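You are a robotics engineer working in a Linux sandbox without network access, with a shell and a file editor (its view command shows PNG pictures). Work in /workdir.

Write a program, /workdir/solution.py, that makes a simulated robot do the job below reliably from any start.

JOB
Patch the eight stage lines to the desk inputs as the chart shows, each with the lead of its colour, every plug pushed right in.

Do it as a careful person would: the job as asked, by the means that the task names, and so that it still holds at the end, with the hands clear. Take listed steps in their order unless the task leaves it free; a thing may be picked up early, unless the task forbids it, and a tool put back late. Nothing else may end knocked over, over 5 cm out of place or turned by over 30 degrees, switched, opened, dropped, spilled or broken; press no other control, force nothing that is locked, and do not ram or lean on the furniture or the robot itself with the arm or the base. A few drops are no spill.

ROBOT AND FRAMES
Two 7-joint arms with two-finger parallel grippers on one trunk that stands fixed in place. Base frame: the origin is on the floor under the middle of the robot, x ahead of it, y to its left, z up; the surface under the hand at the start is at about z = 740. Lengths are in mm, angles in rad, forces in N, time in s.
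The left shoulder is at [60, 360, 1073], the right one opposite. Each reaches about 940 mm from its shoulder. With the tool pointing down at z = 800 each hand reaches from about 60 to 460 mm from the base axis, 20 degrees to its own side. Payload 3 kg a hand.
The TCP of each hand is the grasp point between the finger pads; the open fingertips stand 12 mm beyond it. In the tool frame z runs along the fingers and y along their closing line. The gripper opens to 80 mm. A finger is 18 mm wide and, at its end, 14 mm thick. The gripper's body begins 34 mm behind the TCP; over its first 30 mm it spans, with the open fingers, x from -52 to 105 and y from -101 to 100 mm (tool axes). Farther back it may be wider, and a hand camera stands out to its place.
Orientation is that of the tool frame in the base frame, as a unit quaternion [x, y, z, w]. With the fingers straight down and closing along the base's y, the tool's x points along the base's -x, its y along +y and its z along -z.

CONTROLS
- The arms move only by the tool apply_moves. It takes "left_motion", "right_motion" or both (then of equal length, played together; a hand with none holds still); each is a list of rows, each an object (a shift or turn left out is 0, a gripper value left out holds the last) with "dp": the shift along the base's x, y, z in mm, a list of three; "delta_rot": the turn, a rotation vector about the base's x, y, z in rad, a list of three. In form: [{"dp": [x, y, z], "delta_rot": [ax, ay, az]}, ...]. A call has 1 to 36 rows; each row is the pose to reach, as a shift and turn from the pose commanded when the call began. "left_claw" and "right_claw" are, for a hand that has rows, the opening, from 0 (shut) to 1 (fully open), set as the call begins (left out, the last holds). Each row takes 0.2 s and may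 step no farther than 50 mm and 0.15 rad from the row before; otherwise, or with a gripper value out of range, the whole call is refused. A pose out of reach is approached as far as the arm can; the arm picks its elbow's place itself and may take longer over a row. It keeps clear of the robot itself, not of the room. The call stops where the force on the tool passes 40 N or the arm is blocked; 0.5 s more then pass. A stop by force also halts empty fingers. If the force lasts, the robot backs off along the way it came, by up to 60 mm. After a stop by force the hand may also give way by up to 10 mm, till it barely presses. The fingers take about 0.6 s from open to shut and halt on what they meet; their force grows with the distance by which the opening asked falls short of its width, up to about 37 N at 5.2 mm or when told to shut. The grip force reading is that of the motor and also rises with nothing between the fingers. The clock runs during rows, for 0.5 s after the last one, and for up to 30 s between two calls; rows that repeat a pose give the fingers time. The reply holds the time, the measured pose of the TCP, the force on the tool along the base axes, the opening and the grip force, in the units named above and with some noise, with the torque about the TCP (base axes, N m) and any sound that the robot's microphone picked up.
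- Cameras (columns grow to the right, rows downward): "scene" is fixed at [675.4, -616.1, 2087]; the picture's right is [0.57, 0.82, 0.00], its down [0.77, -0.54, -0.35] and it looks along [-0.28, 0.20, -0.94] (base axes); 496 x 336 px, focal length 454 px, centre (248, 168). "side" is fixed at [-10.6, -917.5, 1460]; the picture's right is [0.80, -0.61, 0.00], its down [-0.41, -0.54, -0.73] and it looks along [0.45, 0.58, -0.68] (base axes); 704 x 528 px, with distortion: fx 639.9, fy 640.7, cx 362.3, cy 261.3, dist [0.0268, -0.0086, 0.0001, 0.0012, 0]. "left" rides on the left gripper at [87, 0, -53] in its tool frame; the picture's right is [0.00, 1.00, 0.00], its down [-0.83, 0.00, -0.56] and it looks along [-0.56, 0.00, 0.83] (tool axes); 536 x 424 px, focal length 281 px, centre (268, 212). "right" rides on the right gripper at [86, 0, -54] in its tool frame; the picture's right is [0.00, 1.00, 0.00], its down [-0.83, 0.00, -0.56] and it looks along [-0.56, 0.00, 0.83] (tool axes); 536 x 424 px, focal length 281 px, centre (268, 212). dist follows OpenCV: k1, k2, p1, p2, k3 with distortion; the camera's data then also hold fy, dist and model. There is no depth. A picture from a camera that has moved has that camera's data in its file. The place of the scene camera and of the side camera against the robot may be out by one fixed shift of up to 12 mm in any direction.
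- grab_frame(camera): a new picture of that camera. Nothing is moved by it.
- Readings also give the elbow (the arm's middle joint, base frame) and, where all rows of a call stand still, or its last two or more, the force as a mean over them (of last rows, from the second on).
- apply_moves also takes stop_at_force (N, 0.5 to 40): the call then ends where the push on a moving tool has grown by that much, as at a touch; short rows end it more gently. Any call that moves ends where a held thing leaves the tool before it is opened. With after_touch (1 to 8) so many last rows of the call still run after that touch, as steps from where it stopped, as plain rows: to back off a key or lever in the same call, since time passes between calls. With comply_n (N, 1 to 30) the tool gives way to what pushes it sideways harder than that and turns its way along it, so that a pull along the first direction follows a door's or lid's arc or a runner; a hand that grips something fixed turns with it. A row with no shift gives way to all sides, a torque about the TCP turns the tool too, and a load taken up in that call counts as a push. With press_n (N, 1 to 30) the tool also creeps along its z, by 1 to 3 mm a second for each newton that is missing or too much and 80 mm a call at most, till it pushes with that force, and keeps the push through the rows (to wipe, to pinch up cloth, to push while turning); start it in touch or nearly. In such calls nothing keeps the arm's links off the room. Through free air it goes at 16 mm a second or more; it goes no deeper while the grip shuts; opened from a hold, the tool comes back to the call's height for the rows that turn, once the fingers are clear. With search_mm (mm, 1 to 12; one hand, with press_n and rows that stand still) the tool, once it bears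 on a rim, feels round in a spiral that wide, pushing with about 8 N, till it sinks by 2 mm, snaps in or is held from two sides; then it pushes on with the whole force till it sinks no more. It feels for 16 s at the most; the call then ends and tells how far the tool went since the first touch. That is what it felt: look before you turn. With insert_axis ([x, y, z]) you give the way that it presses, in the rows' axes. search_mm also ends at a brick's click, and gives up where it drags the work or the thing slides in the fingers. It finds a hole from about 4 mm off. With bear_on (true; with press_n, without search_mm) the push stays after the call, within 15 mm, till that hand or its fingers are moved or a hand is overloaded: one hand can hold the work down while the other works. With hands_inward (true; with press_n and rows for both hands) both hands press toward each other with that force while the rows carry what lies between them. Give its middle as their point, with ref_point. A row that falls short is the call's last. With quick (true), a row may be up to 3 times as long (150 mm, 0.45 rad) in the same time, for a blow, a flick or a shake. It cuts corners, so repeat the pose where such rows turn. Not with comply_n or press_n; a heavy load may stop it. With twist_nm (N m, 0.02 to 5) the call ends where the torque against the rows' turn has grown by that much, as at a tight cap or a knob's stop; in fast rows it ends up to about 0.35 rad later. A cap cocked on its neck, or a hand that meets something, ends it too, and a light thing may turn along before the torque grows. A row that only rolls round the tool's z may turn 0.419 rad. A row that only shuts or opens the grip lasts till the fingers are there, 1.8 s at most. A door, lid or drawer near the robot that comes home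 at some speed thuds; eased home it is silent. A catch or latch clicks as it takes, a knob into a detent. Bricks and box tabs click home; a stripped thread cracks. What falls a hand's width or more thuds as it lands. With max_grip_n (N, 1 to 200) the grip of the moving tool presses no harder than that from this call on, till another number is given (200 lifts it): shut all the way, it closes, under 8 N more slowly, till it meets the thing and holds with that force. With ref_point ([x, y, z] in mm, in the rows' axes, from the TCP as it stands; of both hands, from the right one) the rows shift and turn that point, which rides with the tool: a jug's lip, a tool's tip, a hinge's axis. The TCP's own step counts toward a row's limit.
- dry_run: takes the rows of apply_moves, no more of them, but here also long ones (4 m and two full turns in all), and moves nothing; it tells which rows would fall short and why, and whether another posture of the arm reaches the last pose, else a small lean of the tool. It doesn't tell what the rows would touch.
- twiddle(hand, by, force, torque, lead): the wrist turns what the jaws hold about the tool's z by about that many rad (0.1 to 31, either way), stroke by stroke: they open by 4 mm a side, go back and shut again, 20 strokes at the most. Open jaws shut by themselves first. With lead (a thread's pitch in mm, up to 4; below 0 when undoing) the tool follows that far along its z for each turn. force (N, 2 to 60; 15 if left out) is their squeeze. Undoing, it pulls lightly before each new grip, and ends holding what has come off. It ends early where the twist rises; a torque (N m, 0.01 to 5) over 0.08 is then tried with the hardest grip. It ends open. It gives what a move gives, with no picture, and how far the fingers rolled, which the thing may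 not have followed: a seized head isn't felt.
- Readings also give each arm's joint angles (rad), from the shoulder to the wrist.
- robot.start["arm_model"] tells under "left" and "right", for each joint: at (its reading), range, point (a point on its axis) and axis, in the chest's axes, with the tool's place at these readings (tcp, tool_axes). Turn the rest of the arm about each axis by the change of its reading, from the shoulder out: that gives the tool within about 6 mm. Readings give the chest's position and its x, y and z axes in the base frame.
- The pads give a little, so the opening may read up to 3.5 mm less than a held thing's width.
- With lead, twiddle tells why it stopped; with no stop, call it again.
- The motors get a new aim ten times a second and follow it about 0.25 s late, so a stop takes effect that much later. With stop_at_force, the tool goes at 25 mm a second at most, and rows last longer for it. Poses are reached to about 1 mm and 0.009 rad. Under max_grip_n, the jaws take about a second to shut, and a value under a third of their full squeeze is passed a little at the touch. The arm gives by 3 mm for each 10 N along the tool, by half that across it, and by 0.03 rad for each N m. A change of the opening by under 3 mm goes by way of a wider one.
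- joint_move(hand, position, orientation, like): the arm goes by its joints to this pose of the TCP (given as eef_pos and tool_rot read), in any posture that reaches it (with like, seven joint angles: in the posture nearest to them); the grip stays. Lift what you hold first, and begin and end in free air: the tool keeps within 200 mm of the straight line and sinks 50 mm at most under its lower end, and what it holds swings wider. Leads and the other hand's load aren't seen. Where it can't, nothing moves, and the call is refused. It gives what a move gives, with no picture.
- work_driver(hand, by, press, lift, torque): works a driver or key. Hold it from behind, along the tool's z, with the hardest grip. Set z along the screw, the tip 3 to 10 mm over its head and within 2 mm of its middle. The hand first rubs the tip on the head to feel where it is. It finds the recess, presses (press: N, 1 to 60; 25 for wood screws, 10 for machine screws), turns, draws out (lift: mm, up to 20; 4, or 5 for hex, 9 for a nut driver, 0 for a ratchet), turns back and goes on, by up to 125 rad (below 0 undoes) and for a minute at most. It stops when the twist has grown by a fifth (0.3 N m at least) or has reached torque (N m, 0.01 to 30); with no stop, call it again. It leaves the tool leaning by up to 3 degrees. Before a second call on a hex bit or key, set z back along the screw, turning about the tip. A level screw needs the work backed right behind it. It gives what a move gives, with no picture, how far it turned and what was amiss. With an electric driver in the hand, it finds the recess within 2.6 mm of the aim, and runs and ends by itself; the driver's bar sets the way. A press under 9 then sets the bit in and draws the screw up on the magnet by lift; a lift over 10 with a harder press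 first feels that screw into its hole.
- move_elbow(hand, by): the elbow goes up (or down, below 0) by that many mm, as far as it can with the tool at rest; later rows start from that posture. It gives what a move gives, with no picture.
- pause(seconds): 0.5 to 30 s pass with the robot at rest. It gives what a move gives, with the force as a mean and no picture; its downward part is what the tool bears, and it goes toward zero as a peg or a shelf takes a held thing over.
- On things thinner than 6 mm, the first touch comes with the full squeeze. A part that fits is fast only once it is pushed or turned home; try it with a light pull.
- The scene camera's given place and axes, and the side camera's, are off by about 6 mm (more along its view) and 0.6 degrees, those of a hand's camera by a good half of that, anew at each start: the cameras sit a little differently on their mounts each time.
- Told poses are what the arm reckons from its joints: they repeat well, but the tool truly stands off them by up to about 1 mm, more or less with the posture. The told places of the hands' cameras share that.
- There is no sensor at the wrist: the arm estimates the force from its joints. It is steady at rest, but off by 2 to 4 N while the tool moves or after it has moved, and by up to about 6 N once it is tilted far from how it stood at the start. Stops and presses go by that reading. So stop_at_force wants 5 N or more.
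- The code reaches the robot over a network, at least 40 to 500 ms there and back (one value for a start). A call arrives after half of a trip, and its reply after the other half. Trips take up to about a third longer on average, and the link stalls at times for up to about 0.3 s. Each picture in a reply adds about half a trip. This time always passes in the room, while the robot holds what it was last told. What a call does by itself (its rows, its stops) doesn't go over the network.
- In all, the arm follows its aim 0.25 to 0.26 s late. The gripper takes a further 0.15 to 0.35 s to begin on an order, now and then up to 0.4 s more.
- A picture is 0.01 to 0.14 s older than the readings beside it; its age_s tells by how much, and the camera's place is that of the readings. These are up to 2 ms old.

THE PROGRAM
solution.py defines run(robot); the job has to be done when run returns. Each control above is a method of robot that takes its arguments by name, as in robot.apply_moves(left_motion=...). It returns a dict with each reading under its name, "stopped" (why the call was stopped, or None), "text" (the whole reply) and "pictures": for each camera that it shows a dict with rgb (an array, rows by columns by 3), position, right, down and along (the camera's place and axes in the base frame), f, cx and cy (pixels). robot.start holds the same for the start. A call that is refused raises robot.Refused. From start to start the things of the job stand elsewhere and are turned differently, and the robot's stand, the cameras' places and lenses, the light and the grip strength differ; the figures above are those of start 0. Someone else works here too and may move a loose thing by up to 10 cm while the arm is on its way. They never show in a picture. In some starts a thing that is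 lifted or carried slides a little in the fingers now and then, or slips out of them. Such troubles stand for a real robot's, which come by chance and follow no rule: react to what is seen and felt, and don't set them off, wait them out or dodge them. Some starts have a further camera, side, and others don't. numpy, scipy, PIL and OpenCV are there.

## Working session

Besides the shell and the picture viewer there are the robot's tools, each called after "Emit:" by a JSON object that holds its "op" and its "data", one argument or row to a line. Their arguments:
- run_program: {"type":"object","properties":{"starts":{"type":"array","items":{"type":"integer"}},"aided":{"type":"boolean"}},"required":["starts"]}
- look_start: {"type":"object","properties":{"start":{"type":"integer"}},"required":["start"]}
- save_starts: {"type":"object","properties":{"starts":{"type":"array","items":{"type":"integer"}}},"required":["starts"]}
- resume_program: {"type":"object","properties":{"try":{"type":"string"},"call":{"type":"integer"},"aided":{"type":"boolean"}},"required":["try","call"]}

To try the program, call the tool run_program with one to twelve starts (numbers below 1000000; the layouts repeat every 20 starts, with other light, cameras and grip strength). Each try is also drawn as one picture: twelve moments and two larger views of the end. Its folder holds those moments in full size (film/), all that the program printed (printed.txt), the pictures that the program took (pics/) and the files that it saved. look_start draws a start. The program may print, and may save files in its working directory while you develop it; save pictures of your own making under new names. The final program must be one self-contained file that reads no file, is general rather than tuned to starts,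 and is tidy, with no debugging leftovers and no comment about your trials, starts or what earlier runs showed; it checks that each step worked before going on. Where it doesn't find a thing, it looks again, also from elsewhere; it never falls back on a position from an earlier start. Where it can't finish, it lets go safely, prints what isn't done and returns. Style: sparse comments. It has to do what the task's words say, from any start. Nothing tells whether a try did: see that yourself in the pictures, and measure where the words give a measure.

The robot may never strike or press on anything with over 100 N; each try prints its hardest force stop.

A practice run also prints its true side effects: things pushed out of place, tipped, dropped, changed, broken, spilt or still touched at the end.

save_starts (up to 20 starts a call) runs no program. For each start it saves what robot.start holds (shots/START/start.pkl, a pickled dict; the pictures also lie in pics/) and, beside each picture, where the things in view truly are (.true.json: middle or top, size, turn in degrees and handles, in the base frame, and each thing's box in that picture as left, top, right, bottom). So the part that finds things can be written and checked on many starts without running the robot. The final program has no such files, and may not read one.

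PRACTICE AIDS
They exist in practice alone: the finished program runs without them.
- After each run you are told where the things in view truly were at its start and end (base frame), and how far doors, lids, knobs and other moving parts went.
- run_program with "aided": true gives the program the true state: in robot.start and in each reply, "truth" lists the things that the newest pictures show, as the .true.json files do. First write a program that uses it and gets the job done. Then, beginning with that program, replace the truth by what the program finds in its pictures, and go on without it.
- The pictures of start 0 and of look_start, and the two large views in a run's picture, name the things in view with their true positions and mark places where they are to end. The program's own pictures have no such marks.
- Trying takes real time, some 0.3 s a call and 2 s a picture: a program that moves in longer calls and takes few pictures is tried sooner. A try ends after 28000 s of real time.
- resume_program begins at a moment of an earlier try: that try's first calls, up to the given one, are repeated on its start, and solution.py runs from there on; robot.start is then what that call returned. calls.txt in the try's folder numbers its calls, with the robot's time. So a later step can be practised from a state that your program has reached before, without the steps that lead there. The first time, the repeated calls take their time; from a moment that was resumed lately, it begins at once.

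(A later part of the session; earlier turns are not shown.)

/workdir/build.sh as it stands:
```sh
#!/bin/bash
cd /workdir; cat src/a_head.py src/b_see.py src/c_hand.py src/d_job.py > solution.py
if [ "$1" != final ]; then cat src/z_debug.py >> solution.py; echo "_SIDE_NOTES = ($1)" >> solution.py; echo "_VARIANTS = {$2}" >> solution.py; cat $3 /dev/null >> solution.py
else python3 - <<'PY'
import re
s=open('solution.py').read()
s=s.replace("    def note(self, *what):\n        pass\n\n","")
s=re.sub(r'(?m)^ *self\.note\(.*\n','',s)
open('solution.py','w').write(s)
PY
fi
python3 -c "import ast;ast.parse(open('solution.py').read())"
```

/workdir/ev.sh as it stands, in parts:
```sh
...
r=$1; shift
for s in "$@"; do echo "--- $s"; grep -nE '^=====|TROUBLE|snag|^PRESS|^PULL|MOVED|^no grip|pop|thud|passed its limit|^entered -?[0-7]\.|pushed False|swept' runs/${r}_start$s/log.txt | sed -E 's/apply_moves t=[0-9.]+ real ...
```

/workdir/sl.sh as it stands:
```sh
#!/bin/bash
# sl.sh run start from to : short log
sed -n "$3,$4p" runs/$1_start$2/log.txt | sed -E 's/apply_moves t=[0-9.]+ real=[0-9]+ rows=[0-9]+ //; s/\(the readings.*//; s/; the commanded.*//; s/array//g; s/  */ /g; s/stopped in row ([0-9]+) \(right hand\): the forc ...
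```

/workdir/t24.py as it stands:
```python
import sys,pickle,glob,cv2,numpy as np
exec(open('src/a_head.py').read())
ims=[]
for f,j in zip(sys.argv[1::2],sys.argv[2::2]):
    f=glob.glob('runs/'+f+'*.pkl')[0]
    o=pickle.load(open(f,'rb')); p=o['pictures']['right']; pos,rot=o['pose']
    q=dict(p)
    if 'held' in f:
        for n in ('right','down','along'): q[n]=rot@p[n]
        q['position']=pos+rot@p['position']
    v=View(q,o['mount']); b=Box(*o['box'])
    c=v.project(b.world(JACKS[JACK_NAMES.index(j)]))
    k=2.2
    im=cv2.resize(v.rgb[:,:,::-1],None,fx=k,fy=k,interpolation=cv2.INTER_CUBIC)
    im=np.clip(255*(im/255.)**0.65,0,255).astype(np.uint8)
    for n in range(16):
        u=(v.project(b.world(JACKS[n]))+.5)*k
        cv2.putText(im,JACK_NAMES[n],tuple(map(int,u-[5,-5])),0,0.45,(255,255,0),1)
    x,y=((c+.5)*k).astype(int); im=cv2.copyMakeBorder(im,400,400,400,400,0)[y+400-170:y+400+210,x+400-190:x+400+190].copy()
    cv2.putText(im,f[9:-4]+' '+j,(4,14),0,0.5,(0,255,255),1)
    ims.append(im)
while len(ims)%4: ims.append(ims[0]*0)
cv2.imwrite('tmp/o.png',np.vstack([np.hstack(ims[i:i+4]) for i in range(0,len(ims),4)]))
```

View /workdir/tmp/o.png

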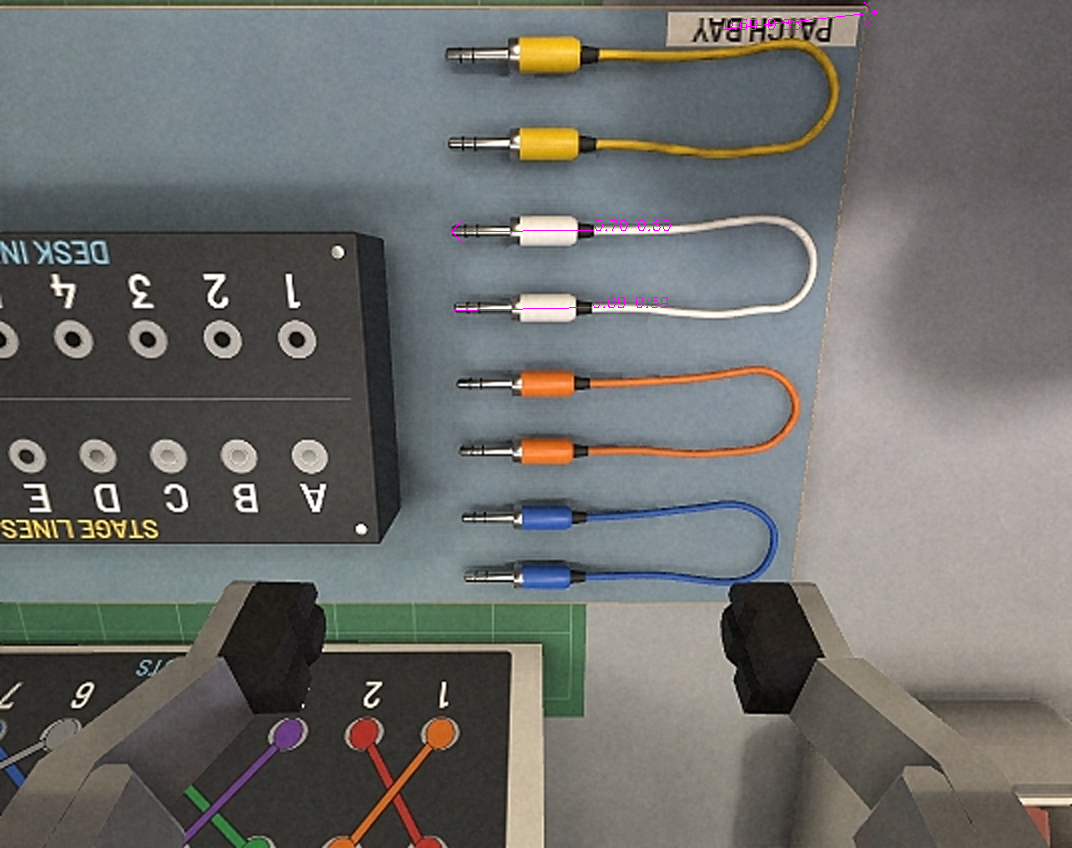

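```bash
cd /workdir && ./build.sh final && python3 tmp/lint.py | grep -v "undefined top"; ./build.sh "" "" && cp -r src tmp/src_027 && (cd /workdir && LEADS=2 timeout 100 python3 mock.py 026_start66 2>&1 | tail -3; tail -3 tmp/mock/log.txt | cut -c1-150)
```

```text
unused top ['run']
[]
Gave up: the patch box is not in sight.
Not done: these leads are not patched: red, orange, yellow, green, blue, purple, white, grey.
real 1
    #4 apply_moves t=0.0 real=0 rows=3 p=[ 410. -140. 1100.] F=[0.0, 0.0, 0.0] w=80.1 q=[-0.1, -0.9, -0.1, 2.8, -0.1, 1.3, -0.1] heard: snap
    #6 apply_moves t=0.0 real=0 rows=6 p=[ 410. -420. 1100.] F=[0.0, 0.0, 0.0] w=80.1 q=[-0.1, -0.9, -0.1, 2.8, -0.1, 1.3, -0.1] heard: snap
    #8 apply_moves t=0.0 real=1 rows=3 p=[ 410. -280. 1100.] F=[0.0, 0.0, 0.0] w=80.1 q=[-0.1, -0.9, -0.1, 2.8, -0.1, 1.3, -0.1] heard: snap
```

```bash
cd /workdir && timeout 150 python3 mock.py 006_start0 009_start0 016_start0 2>&1 | tail -3; grep -v "^    #" tmp/mock/log.txt | cut -c1-110 | head -14
```

```text
survey 0.06993213122076154 [ 1.5  0.5 -1.9 -0.   0.   0. ] [ 461.8 -313.6  797. ]
===== white
    box 0.55 0.93 [ 0.  -0.8  0. ] -0.01
n001_lead [('white', array([-78., 235., -40.]), 'hd', -90, 'sl', 4, 0.63), ('white', array([-40., 235., -40.])
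n002_side []
n003_pick [('white', array([-40., 235., -41.]), 'hd', -90, 'sl', 1, 0.65)]
grip 0.6 [-40.  241.1 -35.6] [-89.7   0.9  26. ]
hanging
laid
at wall
upright
n004_held [('white', '', 'hd', -180, 'sl', -90, 0.5)] [ 1.  0. 61.] 0.0
    box 1.0 1.04 [0. 0. 0.] -0.02
entered 12.0
```

Emit:
{"op": "run_program", "data": {
  "starts": [78,79,80,81,82,83,84,85,86,87,88,92]
}}

```text
start 78: the program ran to its end; ended at 1423 s after 578 calls; force stops 0; side effects: none; picture: runs/027_start78/film.png
truly, at the start (base frame, mm): red patch lead middle [373.0, -488.0, 752.0]; red plug middle [354.0, -391.0, 756.0], turned 0.0 degrees; red plug middle [392.0, -391.0, 756.0], turned -180.0 degrees; orange patch lead middle [528.0, 148.0, 752.0]; orange plug middle [510.0, 51.0, 756.0], turned -179.0 degrees; orange plug middle [548.0, 51.0, 756.0], turned -1.0 degrees; green patch lead middle [608.0, -487.0, 752.0]; green plug middle [588.0, -391.0, 756.0], turned -2.0 degrees; green plug middle [626.0, -391.0, 756.0], turned -1.0 degrees; purple patch lead middle [452.0, -487.0, 752.0]; purple plug middle [432.0, -391.0, 756.0], turned -180.0 degrees; purple plug middle [470.0, -391.0, 756.0], turned 0.0 degrees; blue patch lead middle [607.0, 148.0, 752.0]; blue plug middle [588.0, 51.0, 756.0], turned 0.0 degrees; blue plug middle [626.0, 51.0, 756.0], turned -180.0 degrees; yellow patch lead middle [372.0, 148.0, 752.0]
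truly, at the end (base frame, mm): red patch lead middle [521.0, -101.0, 841.0]; red plug middle [538.0, -51.0, 803.0], turned 125.0 degrees; red plug middle [482.0, -85.0, 803.0], turned 97.0 degrees; orange patch lead middle [513.0, -91.0, 842.0]; orange plug middle [482.0, -51.0, 803.0], turned -84.0 degrees; orange plug middle [538.0, -85.0, 803.0], turned 133.0 degrees; green patch lead middle [536.0, -137.0, 826.0]; green plug middle [482.0, -187.0, 803.0], turned 171.0 degrees; green plug middle [538.0, -119.0, 803.0], turned -26.0 degrees; purple patch lead middle [503.0, -164.0, 841.0]; purple plug middle [538.0, -153.0, 803.0], turned -47.0 degrees; purple plug middle [482.0, -119.0, 803.0], turned 96.0 degrees; blue patch lead middle [543.0, -234.0, 830.0]; blue plug middle [482.0, -255.0, 803.0], turned -84.0 degrees; blue plug middle [538.0, -187.0, 803.0], turned 36.0 degrees; yellow patch lead middle [537.0, -179.0, 824.0]
All eight leads are patched.
real 3288

start 79: the program ran to its end; ended at 2100 s after 805 calls; force stops 2, the hardest at 40 N; side effects: none; picture: runs/027_start79/film.png
truly, at the start (base frame, mm): red patch lead middle [323.0, -538.0, 752.0]; red plug middle [304.0, -441.0, 756.0], turned 0.0 degrees; red plug middle [342.0, -441.0, 756.0], turned -180.0 degrees; orange patch lead middle [478.0, 98.0, 752.0]; orange plug middle [460.0, 1.0, 756.0], turned -179.0 degrees; orange plug middle [498.0, 1.0, 756.0], turned -1.0 degrees; green patch lead middle [557.0, -538.0, 752.0]; green plug middle [538.0, -441.0, 756.0], turned -2.0 degrees; green plug middle [576.0, -441.0, 756.0], turned -1.0 degrees; purple patch lead middle [402.0, -538.0, 752.0]; purple plug middle [382.0, -441.0, 756.0], turned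 -180.0 degrees; purple plug middle [420.0, -441.0, 756.0], turned 0.0 degrees; blue patch lead middle [557.0, 97.0, 752.0]; blue plug middle [538.0, 1.0, 756.0], turned 0.0 degrees; blue plug middle [576.0, 1.0, 756.0], turned -180.0 degrees; yellow patch lead middle [322.0, 98.0, 752.0]
truly, at the end (base frame, mm): red patch lead middle [476.0, -145.0, 830.0]; red plug middle [488.0, -101.0, 803.0], turned 123.0 degrees; red plug middle [432.0, -135.0, 803.0], turned 125.0 degrees; orange patch lead middle [457.0, -145.0, 846.0]; orange plug middle [432.0, -101.0, 803.0], turned -83.0 degrees; orange plug middle [488.0, -135.0, 803.0], turned 163.0 degrees; green patch lead middle [468.0, -181.0, 822.0]; green plug middle [432.0, -237.0, 806.0], turned 149.0 degrees; green plug middle [488.0, -169.0, 803.0], turned 23.0 degrees; purple patch lead middle [467.0, -216.0, 833.0]; purple plug middle [488.0, -203.0, 803.0], turned -44.0 degrees; purple plug middle [432.0, -169.0, 803.0], turned 97.0 degrees; blue patch lead middle [458.0, -259.0, 821.0]; blue plug middle [489.0, -237.0, 803.0], turned 3.0 degrees; blue plug middle [433.0, -305.0, 803.0], turned 7.0 degrees; yellow patch lead middle [490.0, -234.0, 824.0]
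All eight leads are patched.
real 4497

start 80: the program ran to its end; ended at 1550 s after 618 calls; force stops 0; side effects: none; picture: runs/027_start80/film.png
truly, at the start (base frame, mm): red patch lead middle [325.0, -631.0, 752.0]; red plug middle [306.0, -534.0, 756.0], turned 0.0 degrees; red plug middle [344.0, -534.0, 756.0], turned -180.0 degrees; orange patch lead middle [481.0, 4.0, 752.0]; orange plug middle [462.0, -92.0, 756.0], turned -179.0 degrees; orange plug middle [500.0, -92.0, 756.0], turned -1.0 degrees; green patch lead middle [560.0, -631.0, 752.0]; green plug middle [540.0, -534.0, 756.0], turned -2.0 degrees; green plug middle [578.0, -534.0, 756.0], turned -1.0 degrees; purple patch lead middle [404.0, -631.0, 752.0]; purple plug middle [384.0, -534.0, 756.0], turned -180.0 degrees; purple plug middle [422.0, -534.0, 756.0], turned 0.0 degrees; blue patch lead middle [559.0, 4.0, 752.0]; blue plug middle [540.0, -92.0, 756.0], turned 0.0 degrees; blue plug middle [578.0, -92.0, 756.0], turned -180.0 degrees; yellow patch lead middle [325.0, 5.0, 752.0]
truly, at the end (base frame, mm): red patch lead middle [490.0, -242.0, 843.0]; red plug middle [491.0, -194.0, 803.0], turned 155.0 degrees; red plug middle [435.0, -228.0, 803.0], turned 96.0 degrees; orange patch lead middle [461.0, -238.0, 846.0]; orange plug middle [435.0, -195.0, 803.0], turned -53.0 degrees; orange plug middle [491.0, -228.0, 803.0], turned 132.0 degrees; green patch lead middle [486.0, -276.0, 825.0]; green plug middle [435.0, -331.0, 803.0], turned 140.0 degrees; green plug middle [491.0, -262.0, 803.0], turned -25.0 degrees; purple patch lead middle [473.0, -308.0, 840.0]; purple plug middle [491.0, -296.0, 803.0], turned -45.0 degrees; purple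 plug middle [435.0, -263.0, 803.0], turned 96.0 degrees; blue patch lead middle [481.0, -377.0, 837.0]; blue plug middle [435.0, -398.0, 803.0], turned -54.0 degrees; blue plug middle [491.0, -330.0, 803.0], turned 154.0 degrees; yellow patch lead middle [490.0, -325.0, 823.0]
All eight leads are patched.
real 3441

start 81: the program ran to its end; ended at 1615 s after 671 calls; force stops 5, the hardest at 40 N; side effects: none; picture: runs/027_start81/film.png
truly, at the start (base frame, mm): red patch lead middle [323.0, -538.0, 752.0]; red plug middle [304.0, -441.0, 756.0], turned 0.0 degrees; red plug middle [342.0, -441.0, 756.0], turned -180.0 degrees; orange patch lead middle [478.0, 98.0, 752.0]; orange plug middle [460.0, 1.0, 756.0], turned -179.0 degrees; orange plug middle [498.0, 1.0, 756.0], turned -1.0 degrees; green patch lead middle [558.0, -537.0, 752.0]; green plug middle [538.0, -441.0, 756.0], turned -2.0 degrees; green plug middle [576.0, -441.0, 756.0], turned -1.0 degrees; purple patch lead middle [402.0, -538.0, 752.0]; purple plug middle [382.0, -441.0, 756.0], turned -180.0 degrees; purple plug middle [420.0, -441.0, 756.0], turned 0.0 degrees; blue patch lead middle [557.0, 98.0, 752.0]; blue plug middle [538.0, 1.0, 756.0], turned 0.0 degrees; blue plug middle [576.0, 1.0, 756.0], turned -180.0 degrees; yellow patch lead middle [322.0, 98.0, 752.0]
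truly, at the end (base frame, mm): red patch lead middle [476.0, -150.0, 826.0]; red plug middle [488.0, -101.0, 803.0], turned 125.0 degrees; red plug middle [432.0, -135.0, 803.0], turned 125.0 degrees; orange patch lead middle [457.0, -144.0, 847.0]; orange plug middle [432.0, -101.0, 803.0], turned -83.0 degrees; orange plug middle [488.0, -135.0, 803.0], turned 134.0 degrees; green patch lead middle [472.0, -181.0, 831.0]; green plug middle [432.0, -237.0, 803.0], turned 173.0 degrees; green plug middle [488.0, -169.0, 803.0], turned -58.0 degrees; purple patch lead middle [448.0, -214.0, 843.0]; purple plug middle [488.0, -203.0, 803.0], turned -47.0 degrees; purple plug middle [432.0, -169.0, 803.0], turned 97.0 degrees; blue patch lead middle [464.0, -270.0, 840.0]; blue plug middle [432.0, -305.0, 803.0], turned -82.0 degrees; blue plug middle [488.0, -237.0, 803.0], turned 151.0 degrees; yellow patch lead middle [462.0, -254.0, 841.0]
All eight leads are patched.
real 3474

start 82: the program ran to its end; ended at 1796 s after 744 calls; force stops 1, the hardest at 40 N; side effects: none; picture: runs/027_start82/film.png
truly, at the start (base frame, mm): red patch lead middle [323.0, -638.0, 752.0]; red plug middle [304.0, -541.0, 756.0], turned 0.0 degrees; red plug middle [342.0, -541.0, 756.0], turned -180.0 degrees; orange patch lead middle [478.0, -2.0, 752.0]; orange plug middle [460.0, -99.0, 756.0], turned -179.0 degrees; orange plug middle [498.0, -99.0, 756.0], turned -1.0 degrees; green patch lead middle [558.0, -637.0, 752.0]; green plug middle [538.0, -541.0, 756.0], turned -2.0 degrees; green plug middle [576.0, -541.0, 756.0], turned -1.0 degrees; purple patch lead middle [402.0, -638.0, 752.0]; purple plug middle [382.0, -541.0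, 756.0], turned -180.0 degrees; purple plug middle [420.0, -541.0, 756.0], turned 0.0 degrees; blue patch lead middle [557.0, -2.0, 752.0]; blue plug middle [538.0, -99.0, 756.0], turned 0.0 degrees; blue plug middle [576.0, -99.0, 756.0], turned -180.0 degrees; yellow patch lead middle [322.0, -2.0, 752.0]
truly, at the end (base frame, mm): red patch lead middle [474.0, -250.0, 842.0]; red plug middle [488.0, -201.0, 803.0], turned -26.0 degrees; red plug middle [432.0, -235.0, 803.0], turned 98.0 degrees; orange patch lead middle [462.0, -241.0, 836.0]; orange plug middle [432.0, -201.0, 803.0], turned -83.0 degrees; orange plug middle [488.0, -235.0, 803.0], turned 133.0 degrees; green patch lead middle [468.0, -281.0, 824.0]; green plug middle [432.0, -337.0, 803.0], turned 171.0 degrees; green plug middle [488.0, -269.0, 803.0], turned -57.0 degrees; purple patch lead middle [484.0, -298.0, 828.0]; purple plug middle [488.0, -303.0, 807.0], turned 65.0 degrees; purple plug middle [433.0, -269.0, 803.0], turned 128.0 degrees; blue patch lead middle [476.0, -374.0, 841.0]; blue plug middle [432.0, -405.0, 803.0], turned -86.0 degrees; blue plug middle [488.0, -337.0, 803.0], turned 158.0 degrees; yellow patch lead middle [483.0, -333.0, 819.0]
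All eight leads are patched.
real 4762

start 83: the program ran to its end; ended at 1655 s after 631 calls; force stops 0; side effects: none; picture: runs/027_start83/film.png
truly, at the start (base frame, mm): red patch lead middle [323.0, -488.0, 752.0]; red plug middle [304.0, -391.0, 756.0], turned 0.0 degrees; red plug middle [342.0, -391.0, 756.0], turned -180.0 degrees; orange patch lead middle [478.0, 148.0, 752.0]; orange plug middle [460.0, 51.0, 756.0], turned -179.0 degrees; orange plug middle [498.0, 51.0, 756.0], turned -1.0 degrees; green patch lead middle [558.0, -487.0, 752.0]; green plug middle [538.0, -391.0, 756.0], turned -2.0 degrees; green plug middle [576.0, -391.0, 756.0], turned -1.0 degrees; purple patch lead middle [402.0, -488.0, 752.0]; purple plug middle [382.0, -391.0, 756.0], turned -180.0 degrees; purple plug middle [420.0, -391.0, 756.0], turned 0.0 degrees; blue patch lead middle [557.0, 148.0, 752.0]; blue plug middle [538.0, 51.0, 756.0], turned 0.0 degrees; blue plug middle [576.0, 51.0, 756.0], turned -180.0 degrees; yellow patch lead middle [322.0, 148.0, 752.0]
truly, at the end (base frame, mm): red patch lead middle [469.0, -101.0, 841.0]; red plug middle [488.0, -51.0, 803.0], turned 126.0 degrees; red plug middle [432.0, -85.0, 803.0], turned 95.0 degrees; orange patch lead middle [463.0, -93.0, 842.0]; orange plug middle [432.0, -51.0, 803.0], turned -53.0 degrees; orange plug middle [488.0, -85.0, 803.0], turned 132.0 degrees; green patch lead middle [486.0, -136.0, 830.0]; green plug middle [432.0, -187.0, 803.0], turned 140.0 degrees; green plug middle [488.0, -119.0, 803.0], turned -27.0 degrees; purple patch lead middle [461.0, -168.0, 848.0]; purple plug middle [488.0, -153.0, 803.0], turned -49.0 degrees; purple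 plug middle [432.0, -119.0, 803.0], turned 125.0 degrees; blue patch lead middle [491.0, -231.0, 831.0]; blue plug middle [432.0, -255.0, 803.0], turned -55.0 degrees; blue plug middle [488.0, -187.0, 803.0], turned 30.0 degrees; yellow patch lead middle [492.0, -180.0, 830.0]
All eight leads are patched.
real 3471

start 84: the program ran to its end; ended at 1436 s after 588 calls; force stops 1, the hardest at 40 N; side effects: none; picture: runs/027_start84/film.png
truly, at the start (base frame, mm): red patch lead middle [373.0, -488.0, 752.0]; red plug middle [354.0, -391.0, 756.0], turned 0.0 degrees; red plug middle [392.0, -391.0, 756.0], turned -180.0 degrees; orange patch lead middle [528.0, 148.0, 752.0]; orange plug middle [510.0, 51.0, 756.0], turned -179.0 degrees; orange plug middle [548.0, 51.0, 756.0], turned -1.0 degrees; green patch lead middle [608.0, -487.0, 752.0]; green plug middle [588.0, -391.0, 756.0], turned -2.0 degrees; green plug middle [626.0, -391.0, 756.0], turned -1.0 degrees; purple patch lead middle [452.0, -487.0, 752.0]; purple plug middle [432.0, -391.0, 756.0], turned -180.0 degrees; purple plug middle [470.0, -391.0, 756.0], turned 0.0 degrees; blue patch lead middle [607.0, 148.0, 752.0]; blue plug middle [588.0, 51.0, 756.0], turned 0.0 degrees; blue plug middle [626.0, 51.0, 756.0], turned -180.0 degrees; yellow patch lead middle [372.0, 148.0, 752.0]
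truly, at the end (base frame, mm): red patch lead middle [532.0, -98.0, 845.0]; red plug middle [538.0, -51.0, 803.0], turned -25.0 degrees; red plug middle [482.0, -85.0, 803.0], turned 96.0 degrees; orange patch lead middle [506.0, -92.0, 850.0]; orange plug middle [482.0, -51.0, 803.0], turned -85.0 degrees; orange plug middle [538.0, -85.0, 803.0], turned 133.0 degrees; green patch lead middle [530.0, -135.0, 823.0]; green plug middle [482.0, -187.0, 803.0], turned 141.0 degrees; green plug middle [538.0, -119.0, 803.0], turned -56.0 degrees; purple patch lead middle [498.0, -160.0, 826.0]; purple plug middle [538.0, -153.0, 803.0], turned -45.0 degrees; purple plug middle [482.0, -119.0, 803.0], turned 97.0 degrees; blue patch lead middle [532.0, -230.0, 845.0]; blue plug middle [482.0, -255.0, 803.0], turned -86.0 degrees; blue plug middle [538.0, -187.0, 803.0], turned 37.0 degrees; yellow patch lead middle [535.0, -178.0, 822.0]
All eight leads are patched.
real 3319

start 85: the program ran to its end; ended at 1418 s after 566 calls; force stops 0; side effects: none; picture: runs/027_start85/film.png
truly, at the start (base frame, mm): red patch lead middle [373.0, -488.0, 752.0]; red plug middle [354.0, -391.0, 756.0], turned 0.0 degrees; red plug middle [392.0, -391.0, 756.0], turned -180.0 degrees; orange patch lead middle [528.0, 148.0, 752.0]; orange plug middle [510.0, 51.0, 756.0], turned -179.0 degrees; orange plug middle [548.0, 51.0, 756.0], turned -1.0 degrees; green patch lead middle [607.0, -488.0, 752.0]; green plug middle [588.0, -391.0, 756.0], turned -2.0 degrees; green plug middle [626.0, -391.0, 756.0], turned -1.0 degrees; purple patch lead middle [452.0, -488.0, 752.0]; purple plug middle [432.0, -391.0, 756.0], turned -180.0 degrees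; purple plug middle [470.0, -391.0, 756.0], turned 0.0 degrees; blue patch lead middle [607.0, 147.0, 752.0]; blue plug middle [588.0, 51.0, 756.0], turned 0.0 degrees; blue plug middle [626.0, 51.0, 756.0], turned -180.0 degrees; yellow patch lead middle [372.0, 148.0, 752.0]
truly, at the end (base frame, mm): red patch lead middle [536.0, -103.0, 844.0]; red plug middle [538.0, -51.0, 803.0], turned -56.0 degrees; red plug middle [482.0, -85.0, 803.0], turned 126.0 degrees; orange patch lead middle [512.0, -92.0, 839.0]; orange plug middle [482.0, -51.0, 803.0], turned -84.0 degrees; orange plug middle [538.0, -85.0, 803.0], turned 134.0 degrees; green patch lead middle [533.0, -134.0, 824.0]; green plug middle [482.0, -187.0, 803.0], turned 172.0 degrees; green plug middle [538.0, -119.0, 803.0], turned -25.0 degrees; purple patch lead middle [521.0, -168.0, 838.0]; purple plug middle [538.0, -153.0, 803.0], turned -47.0 degrees; purple plug middle [482.0, -119.0, 803.0], turned 125.0 degrees; blue patch lead middle [537.0, -235.0, 830.0]; blue plug middle [482.0, -255.0, 803.0], turned -84.0 degrees; blue plug middle [538.0, -187.0, 803.0], turned 6.0 degrees; yellow patch lead middle [536.0, -178.0, 821.0]
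All eight leads are patched.
real 3063

start 86: the program ran to its end; ended at 1720 s after 664 calls; force stops 1, the hardest at 40 N; side effects: none; picture: runs/027_start86/film.png
truly, at the start (base frame, mm): red patch lead middle [373.0, -588.0, 752.0]; red plug middle [354.0, -491.0, 756.0], turned 0.0 degrees; red plug middle [392.0, -491.0, 756.0], turned -180.0 degrees; orange patch lead middle [528.0, 48.0, 752.0]; orange plug middle [510.0, -49.0, 756.0], turned -179.0 degrees; orange plug middle [548.0, -49.0, 756.0], turned -1.0 degrees; green patch lead middle [608.0, -587.0, 752.0]; green plug middle [588.0, -491.0, 756.0], turned -2.0 degrees; green plug middle [626.0, -491.0, 756.0], turned -1.0 degrees; purple patch lead middle [452.0, -587.0, 752.0]; purple plug middle [432.0, -491.0, 756.0], turned -180.0 degrees; purple plug middle [470.0, -491.0, 756.0], turned 0.0 degrees; blue patch lead middle [607.0, 48.0, 752.0]; blue plug middle [588.0, -49.0, 756.0], turned 0.0 degrees; blue plug middle [626.0, -49.0, 756.0], turned -180.0 degrees; yellow patch lead middle [372.0, 48.0, 752.0]
truly, at the end (base frame, mm): red patch lead middle [529.0, -200.0, 822.0]; red plug middle [538.0, -151.0, 803.0], turned -55.0 degrees; red plug middle [482.0, -185.0, 803.0], turned 126.0 degrees; orange patch lead middle [531.0, -177.0, 835.0]; orange plug middle [482.0, -151.0, 803.0], turned -54.0 degrees; orange plug middle [538.0, -185.0, 803.0], turned -177.0 degrees; green patch lead middle [521.0, -228.0, 833.0]; green plug middle [482.0, -287.0, 803.0], turned 172.0 degrees; green plug middle [538.0, -219.0, 803.0], turned -57.0 degrees; purple patch lead middle [517.0, -267.0, 830.0]; purple plug middle [538.0, -253.0, 803.0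], turned -47.0 degrees; purple plug middle [482.0, -219.0, 803.0], turned 126.0 degrees; blue patch lead middle [513.0, -297.0, 830.0]; blue plug middle [482.0, -355.0, 803.0], turned -87.0 degrees; blue plug middle [538.0, -287.0, 803.0], turned 148.0 degrees; yellow patch lead middle [539.0, -276.0, 828.0]
All eight leads are patched.
real 3488

start 87: the program ran to its end; ended at 1976 s after 758 calls; force stops 1, the hardest at 40 N; side effects: none; picture: runs/027_start87/film.png
truly, at the start (base frame, mm): red patch lead middle [373.0, -538.0, 752.0]; red plug middle [354.0, -441.0, 756.0], turned 0.0 degrees; red plug middle [392.0, -441.0, 756.0], turned -180.0 degrees; orange patch lead middle [528.0, 98.0, 752.0]; orange plug middle [510.0, 1.0, 756.0], turned -179.0 degrees; orange plug middle [548.0, 1.0, 756.0], turned -1.0 degrees; green patch lead middle [608.0, -537.0, 752.0]; green plug middle [588.0, -441.0, 756.0], turned -2.0 degrees; green plug middle [626.0, -441.0, 756.0], turned -1.0 degrees; purple patch lead middle [452.0, -537.0, 752.0]; purple plug middle [432.0, -441.0, 756.0], turned -180.0 degrees; purple plug middle [470.0, -441.0, 756.0], turned 0.0 degrees; blue patch lead middle [607.0, 98.0, 752.0]; blue plug middle [588.0, 1.0, 756.0], turned 0.0 degrees; blue plug middle [626.0, 1.0, 756.0], turned -180.0 degrees; yellow patch lead middle [372.0, 98.0, 752.0]
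truly, at the end (base frame, mm): red patch lead middle [542.0, -147.0, 833.0]; red plug middle [538.0, -101.0, 803.0], turned -24.0 degrees; red plug middle [482.0, -135.0, 803.0], turned 97.0 degrees; orange patch lead middle [507.0, -142.0, 846.0]; orange plug middle [482.0, -101.0, 803.0], turned -83.0 degrees; orange plug middle [538.0, -135.0, 803.0], turned 133.0 degrees; green patch lead middle [530.0, -182.0, 827.0]; green plug middle [482.0, -237.0, 803.0], turned 171.0 degrees; green plug middle [538.0, -169.0, 803.0], turned -57.0 degrees; purple patch lead middle [526.0, -210.0, 860.0]; purple plug middle [538.0, -203.0, 803.0], turned -47.0 degrees; purple plug middle [482.0, -169.0, 803.0], turned 125.0 degrees; blue patch lead middle [509.0, -275.0, 838.0]; blue plug middle [483.0, -305.0, 803.0], turned -82.0 degrees; blue plug middle [538.0, -237.0, 803.0], turned 149.0 degrees; yellow patch lead middle [536.0, -224.0, 819.0]
All eight leads are patched.
real 3983

start 88: the program ran to its end; ended at 1522 s after 570 calls; force stops 0; side effects: none; picture: runs/027_start88/film.png
truly, at the start (base frame, mm): red patch lead middle [373.0, -638.0, 752.0]; red plug middle [354.0, -541.0, 756.0], turned 0.0 degrees; red plug middle [392.0, -541.0, 756.0], turned -180.0 degrees; orange patch lead middle [528.0, -2.0, 752.0]; orange plug middle [510.0, -99.0, 756.0], turned -179.0 degrees; orange plug middle [548.0, -99.0, 756.0], turned -1.0 degrees; green patch lead middle [608.0, -637.0, 752.0]; green plug middle [588.0, -541.0, 756.0], turned -2.0 degrees; green plug middle [626.0, -541.0, 756.0], turned -1.0 degrees; purple patch lead middle [452.0, -637.0, 752.0]; purple plug middle [432.0, -541.0, 756.0], turned -180.0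 degrees; purple plug middle [470.0, -541.0, 756.0], turned 0.0 degrees; blue patch lead middle [607.0, -2.0, 752.0]; blue plug middle [588.0, -99.0, 756.0], turned 0.0 degrees; blue plug middle [626.0, -99.0, 756.0], turned -180.0 degrees; yellow patch lead middle [372.0, -2.0, 752.0]
truly, at the end (base frame, mm): red patch lead middle [531.0, -247.0, 833.0]; red plug middle [538.0, -201.0, 803.0], turned 126.0 degrees; red plug middle [482.0, -235.0, 803.0], turned 127.0 degrees; orange patch lead middle [497.0, -241.0, 843.0]; orange plug middle [482.0, -201.0, 803.0], turned -83.0 degrees; orange plug middle [538.0, -235.0, 803.0], turned 133.0 degrees; green patch lead middle [525.0, -278.0, 832.0]; green plug middle [482.0, -337.0, 803.0], turned 143.0 degrees; green plug middle [538.0, -269.0, 803.0], turned -27.0 degrees; purple patch lead middle [508.0, -312.0, 844.0]; purple plug middle [538.0, -303.0, 803.0], turned -48.0 degrees; purple plug middle [482.0, -269.0, 803.0], turned 96.0 degrees; blue patch lead middle [511.0, -370.0, 843.0]; blue plug middle [482.0, -405.0, 803.0], turned -79.0 degrees; blue plug middle [538.0, -337.0, 803.0], turned 152.0 degrees; yellow patch lead middle [536.0, -330.0, 822.0]
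All eight leads are patched.
real 3208

start 92: the program ran to its end; ended at 1438 s after 590 calls; force stops 0; side effects: none; picture: runs/027_start92/film.png
truly, at the start (base frame, mm): red patch lead middle [323.0, -488.0, 752.0]; red plug middle [304.0, -391.0, 756.0], turned 0.0 degrees; red plug middle [342.0, -391.0, 756.0], turned -180.0 degrees; orange patch lead middle [478.0, 148.0, 752.0]; orange plug middle [460.0, 51.0, 756.0], turned -179.0 degrees; orange plug middle [498.0, 51.0, 756.0], turned -1.0 degrees; green patch lead middle [558.0, -487.0, 752.0]; green plug middle [538.0, -391.0, 756.0], turned -2.0 degrees; green plug middle [576.0, -391.0, 756.0], turned -1.0 degrees; purple patch lead middle [402.0, -488.0, 752.0]; purple plug middle [382.0, -391.0, 756.0], turned -180.0 degrees; purple plug middle [420.0, -391.0, 756.0], turned 0.0 degrees; blue patch lead middle [557.0, 148.0, 752.0]; blue plug middle [538.0, 51.0, 756.0], turned 0.0 degrees; blue plug middle [576.0, 51.0, 756.0], turned -180.0 degrees; yellow patch lead middle [322.0, 148.0, 752.0]
truly, at the end (base frame, mm): red patch lead middle [492.0, -95.0, 842.0]; red plug middle [488.0, -51.0, 803.0], turned 155.0 degrees; red plug middle [432.0, -85.0, 803.0], turned 96.0 degrees; orange patch lead middle [457.0, -95.0, 847.0]; orange plug middle [432.0, -51.0, 803.0], turned -53.0 degrees; orange plug middle [488.0, -85.0, 803.0], turned 132.0 degrees; green patch lead middle [481.0, -131.0, 826.0]; green plug middle [432.0, -187.0, 803.0], turned 141.0 degrees; green plug middle [488.0, -119.0, 803.0], turned -27.0 degrees; purple patch lead middle [459.0, -166.0, 849.0]; purple plug middle [488.0, -153.0, 803.0], turned -47.0 degrees; purple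 plug middle [432.0, -119.0, 803.0], turned 97.0 degrees; blue patch lead middle [463.0, -221.0, 841.0]; blue plug middle [432.0, -255.0, 803.0], turned -81.0 degrees; blue plug middle [488.0, -187.0, 803.0], turned 155.0 degrees; yellow patch lead middle [486.0, -178.0, 822.0]
All eight leads are patched.
real 3093
```

```bash
cd /workdir; for s in 79 82; do echo "== $s"; grep -E "^in |TROUBLE|PULL|=====|pushed|blocked|stands (5|D)|PRESS \[\] (5|D)|took|heard: pop" runs/027_start$s/log.txt | sed -E 's/.*(heard: pop).*/\1/' | cut -c1-100 | awk '/=====/{printf "\n"} {printf "%s; ", $0}'; echo; done
```

```text
== 79

===== white; pushed True [ 1.9 -0.  30.2] [-7.3, 1.0, 24.6]; in 8 True; pushed True [ 1.4 -0.6 31.6] [-2.6, -1.7, 12.3]; in G True; 
===== blue; n013_TROUBLE [] the plug does not stand right in the fingers; pushed True [ 0.1 -0.  34.1] [-2.4, 0.1, 10.0]; in 7 True; pushed True [ 1.2 -0.2 31.8] [-5.5, 0.0, 13.1]; in E True; 
===== yellow; pushed True [-0.1  0.2 30.2] [-5.9, 1.1, 21.2]; in 4 True; pushed True [ 2.4 -0.3 30.2] [-2.4, -5.2, 18.7]; in F True; 
===== grey; pushed False [-0.8  0.4 30.7] [-3.9, -2.6, 27.7]; n038_blocked []; pushed True [-0.5  0.3 31.5] [-0.2, 0.2, 4.0]; in 6 True; n046_TROUBLE [] the plug is not where it was seen; n053_TROUBLE [] the plug is not where it was seen; n058_TROUBLE [] the second plug is not in sight; PULL 6; took 90 12.9; heard: pop; pushed True [ 2.  -0.4 30.2] [-3.5, 2.3, 19.3]; in 6 True; pushed True [-1.4 -0.6 33.3] [-3.9, 5.6, 18.3]; in H True; 
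===== green; pushed False [ 1.5 -0.4 27.6] [-5.9, 0.4, 25.1]; n070_blocked []; pushed False [-0.4  0.3 28.8] [-4.4, 1.6, 25.4]; n072_blocked []; pushed False [ 0.5 -0.7 29.3] [-3.0, -0.5, 26.7]; in 5 True; pushed False [ 1.  -0.9 29.4] [-7.2, -1.0, 30.0]; n079_blocked []; pushed True [ 0.4 -0.7 29.6] [-3.1, -3.1, 21.2]; in C True; 
===== purple; pushed True [ 2.3  0.8 30.6] [-4.6, -1.6, 19.1]; in 3 True; pushed False [ 0.1 -0.7 31.1] [-4.7, 1.0, 23.5]; n089_blocked []; pushed False [ 0.3 -0.  32.5] [-8.4, -3.5, 26.8]; n091_blocked []; pushed True [-0.1 -0.5 30.5] [-7.1, -2.3, 23.4]; in D True; 
===== red; pushed True [ 2.7 -0.3 29.7] [-6.3, 1.2, 20.6]; in 2 True; pushed True [-2.3 -0.9 34. ] [-5.3, 2.9, 15.3]; in A True; 
===== orange; pushed True [ 1.5  0.9 30.8] [-3.7, 2.3, 15.1]; in 1 True; pushed True [-0.1 -0.8 31.1] [-1.5, 0.7, 12.3]; in B True; 
===== inspection; n113_PRESS [] D [36.9 17.8 61.2] [4.1, -0.2, 7.7]; n122_PRESS [] 5 [-23.7 -11.8  62.2] [0.7, 5.3, 9.1];     stands D 0.73 -0.5;     stands 5 2.71 3.5; 
== 82

===== white; pushed True [ 0.9  0.2 31. ] [-5.5, 3.5, 24.7]; in 8 True; n009_TROUBLE [] the plug had to be moved first; pushed True [ 2.5 -1.4 31. ] [-1.3, 0.8, 17.4]; in G True; 
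===== blue; pushed True [ 0.8  0.2 31.2] [-5.4, 3.1, 22.9]; in 7 True; pushed True [ 0.9  0.1 33.9] [-2.9, 0.0, 7.6]; in E True; 
===== yellow; pushed True [ 0.9  0.4 32. ] [-6.7, -1.9, 20.0]; in 4 True; pushed False [ 1.6 -2.2 28.9] [-5.3, 0.9, 29.6]; in F True; 
===== grey; pushed True [ 1.5  0.3 29.9] [-4.3, 2.3, 19.7]; in 6 True; pushed True [ 1.2 -1.9 31. ] [-0.5, 0.2, 15.6]; in H True; 
===== green; pushed True [ 0.9 -0.2 30.6] [-2.3, -0.1, 19.7]; in 5 True; pushed True [ 0.9 -0.2 31.2] [-4.6, 0.1, 15.3]; in C True; 
===== purple; pushed True [ 0.8  0.3 32.4] [-3.2, -0.4, 12.8]; in 3 True; pushed False [ 0.7 -1.9 30.2] [-3.2, 0.2, 25.6]; n056_blocked []; pushed False [ 0.6 -1.4 31.7] [-2.9, -1.4, 27.2]; n058_blocked []; pushed False [ 0.2 -2.4 29.4] [-5.3, -2.3, 32.8]; n061_blocked []; pushed False [-0.7 -0.6 30.6] [-6.4, 0.5, 28.6]; n064_blocked []; pushed False [ 3.  -1.1 27.6] [-5.2, 0.5, 26.6]; n067_blocked []; pushed False [-0.8 -0.6 32. ] [-6.5, -0.7, 24.1]; n070_blocked []; pushed False [-1.6 -0.3 30.7] [-1.9, -1.7, 26.5]; n073_blocked []; pushed False [-1.6  0.  18.7] [-5.1, 4.3, 3.3]; n078_TROUBLE [] the plug does not go in; pushed False [ 1.6 -2.9 31.1] [-7.4, 2.3, 26.7]; n083_blocked []; pushed True [ 0.7 -0.3 32.5] [-6.8, -0.8, 26.1]; in D True; 
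===== red; pushed True [ 0.8  0.8 33.1] [-1.5, -0.5, 14.7]; in 2 True; pushed True [ 0.4  0.5 34.7] [-1.3, -0.2, 5.9]; in A True; 
===== orange; pushed True [ 1.6  0.7 31.8] [-3.8, 2.8, 17.8]; in 1 True; pushed True [ 2.2 -2.2 30.5] [-2.4, -0.5, 16.0]; in B True; 
===== inspection; n104_PRESS [] D [37.8 19.1 62.2] [2.7, 2.5, 9.9]; n113_PRESS [] 5 [-18.6 -16.7  60.3] [3.2, 0.7, 7.4];     stands D 1.11 3.5;     stands 5 1.13 0.5; 
```

```bash
cd /workdir && L=runs/027_start79/log.txt; a=$(grep -n n072_blocked $L | cut -d: -f1); b=$(grep -n "^in 5" $L | cut -d: -f1); W=150 ./sl.sh 027 79 $a $((b+2)); echo; L=runs/027_start82/log.txt; a=$(grep -n n083_blocked $L | cut -d: -f1); b=$(grep -n "^in D" $L | cut -d: -f1); W=150 ./sl.sh 027 82 $((a-4)) $((b+2)); echo; b=$(grep -n "^in F" $L | cut -d: -f1); W=150 ./sl.sh 027 82 $((b-9)) $b
```

```text
n072_blocked []
 #392 p=[-26.2 -17.4 84.8] F=[-0.3, -0.1, 0.5] w=12.6
 #393 p=[-27.9 -16.9 143.2] F=[-0.8, -1.3, -0.6] w=12.6
 #394 p=[-27.7 -16.6 82.4] F=[-0.7, 0.1, -0.6] w=12.6
n073_held [('green', '', 'hd', 0, 'sl', -88, 0.63)] [1.4 -0.3 61.6] -1.5
 box 0.92 0.76 [1. 0. 0.] 0.07
 #396 p=[-25.4 1.9 71.2] F=[1.5, -0.2, 3.5] w=12.6 stop3 F
 #397 p=[-27.6 -16. 64. ] F=[0.1, 3.4, 3.1] w=12.6
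n074_swept [] 90
 #399 p=[-27.1 -17.4 52.2] F=[-1.7, 0.6, 9.9] w=12.6
entered 9.4
 #400 p=[-27. -17.4 32.3] F=[-3.0, -0.5, 26.7] w=12.6
pushed False [0.5 -0.7 29.3] [-3.0, -0.5, 26.7]
 #401 p=[-27.6 -18. 31.7] F=[-1.3, -2.1, 2.7] w=19.4
 #402 p=[-27.6 -17.5 33.5] F=[-0.5, -3.0, 0.8] w=19.4
 #403 p=[-27.7 -17.1 34. ] F=[-1.5, -2.6, 1.2] w=12.6
 #404 p=[-27. -17.3 33.9] F=[-1.8, -0.5, 6.7] w=12.6 heard: snap stop4 F
in 5 True
 #405 p=[-27.1 -17.7 34. ] F=[-1.4, -2.1, 0.7] w=19.4
 #406 p=[-37.9 -12.9 76. ] F=[0.7, -0.5, -0.4] w=19.7

 #521 p=[28.6 16.9 35.9] F=[-2.1, 1.2, -0.7] w=19.6
 #522 p=[28.6 16.9 34. ] F=[-1.6, 0.8, -0.5] w=19.6
 #523 p=[28.8 16.8 34.2] F=[-0.7, 1.1, 0.2] w=12.9
 #524 p=[29.9 16.8 34.5] F=[-2.2, -0.1, 3.2] w=12.9 stop4 F
n083_blocked []
 #526 p=[30.2 16.4 85.6] F=[-0.6, 0.6, -1.5] w=12.9
 #527 p=[28.5 17.2 143.9] F=[-0.8, 1.7, -1.6] w=12.9
 #528 p=[28. 16.9 82.3] F=[-0.4, 1.4, -0.6] w=12.9
n084_held [('purple', '', 'hd', -180, 'sl', -89, 0.42)] [-1.2 -1.1 64.6] 0.5
 box 0.9 0.6 [-0.8 0.2 0. ] 0.04
 #530 p=[27. 15.4 70.7] F=[-1.8, 0.6, 0.3] w=12.9
 #531 p=[27. 15.4 60.7] F=[-0.5, 0.3, 1.1] w=12.9 stop1 F
entered 3.9
 #532 p=[29.3 16.8 34.3] F=[-0.5, 0.9, 2.2] w=12.9 the right tool went since the first touch: [1.7, 0.8, -25.8] stopped in row 3 (right hand): it sank
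 #533 p=[30.2 17. 33.6] F=[-4.8, -1.0, 20.0] w=12.9
 #534 p=[30.3 16.4 32.1] F=[-6.8, -0.8, 26.1] w=12.9 heard: snap
pushed True [0.7 -0.3 32.5] [-6.8, -0.8, 26.1]
in D True
 #535 p=[29.1 16.5 30.7] F=[-0.6, 0.0, 0.6] w=19.9
 #536 p=[33.9 12.7 66.3] F=[-1.0, 0.5, -1.2] w=19.6 stop2 F

 #201 p=[28.7 -50.8 50.8] F=[0.9, -1.5, 4.5] w=12.9
entered 10.2
 #202 p=[28.8 -50.2 33. ] F=[-3.0, -0.3, 22.0] w=12.9
 #203 p=[29. -50.1 32. ] F=[-5.3, 0.9, 29.6] w=12.9
pushed False [1.6 -2.2 28.9] [-5.3, 0.9, 29.6]
 #204 p=[28.7 -49.8 33.8] F=[0.0, 0.8, -0.1] w=19.6
 #205 p=[28. -50.5 25.5] F=[0.3, -1.0, 8.1] w=19.9
 #206 p=[28.7 -50.6 25.5] F=[2.2, -3.2, 6.8] w=12.9
 #207 p=[29.1 -50.7 21.8] F=[-3.0, -1.2, 24.2] w=12.9 heard: snap
in F True
```

```bash
cd /workdir && ls runs/027_start79 | grep -E "n0(69|7[0-4]).*jpg|inspect.jpg" | tr '\n' ' '; python3 t24.py 027_start79/n069 5 027_start79/n071 5 027_start79/n073 5 027_start79/n074 5 027_start82/n055 D 027_start82/n059 D 027_start82/n082 D 027_start82/n084 D
```

```text
n069_held.jpg n070_blocked.jpg n071_held.jpg n072_blocked.jpg n073_held.jpg n074_swept.jpg n126_inspect.jpg n127_inspect.jpg n128_inspect.jpg n129_inspect.jpg n130_inspect.jpg n131_inspect.jpg n132_inspect.jpg n133_inspect.jpg n134_inspect.jpg n135_inspect.jpg n136_inspect.jpg n137_inspect.jpg n138_inspect.jpg n139_inspect.jpg n140_inspect.jpg n141_inspect.jpg n142_inspect.jpg n143_inspect.jpg n144_inspect.jpg n145_inspect.jpg n146_inspect.jpg n147_inspect.jpg n148_inspect.jpg n149_inspect.jpg n150_inspect.jpg n151_inspect.jpg n152_inspect.jpg n153_inspect.jpg n154_inspect.jpg n155_inspect.jpg n156_inspect.jpg n157_inspect.jpg n158_inspect.jpg n159_inspect.jpg n161_inspect.jpg n162_inspect.jpg n163_inspect.jpg n164_inspect.jpg n165_inspect.jpg n166_inspect.jpg 
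```

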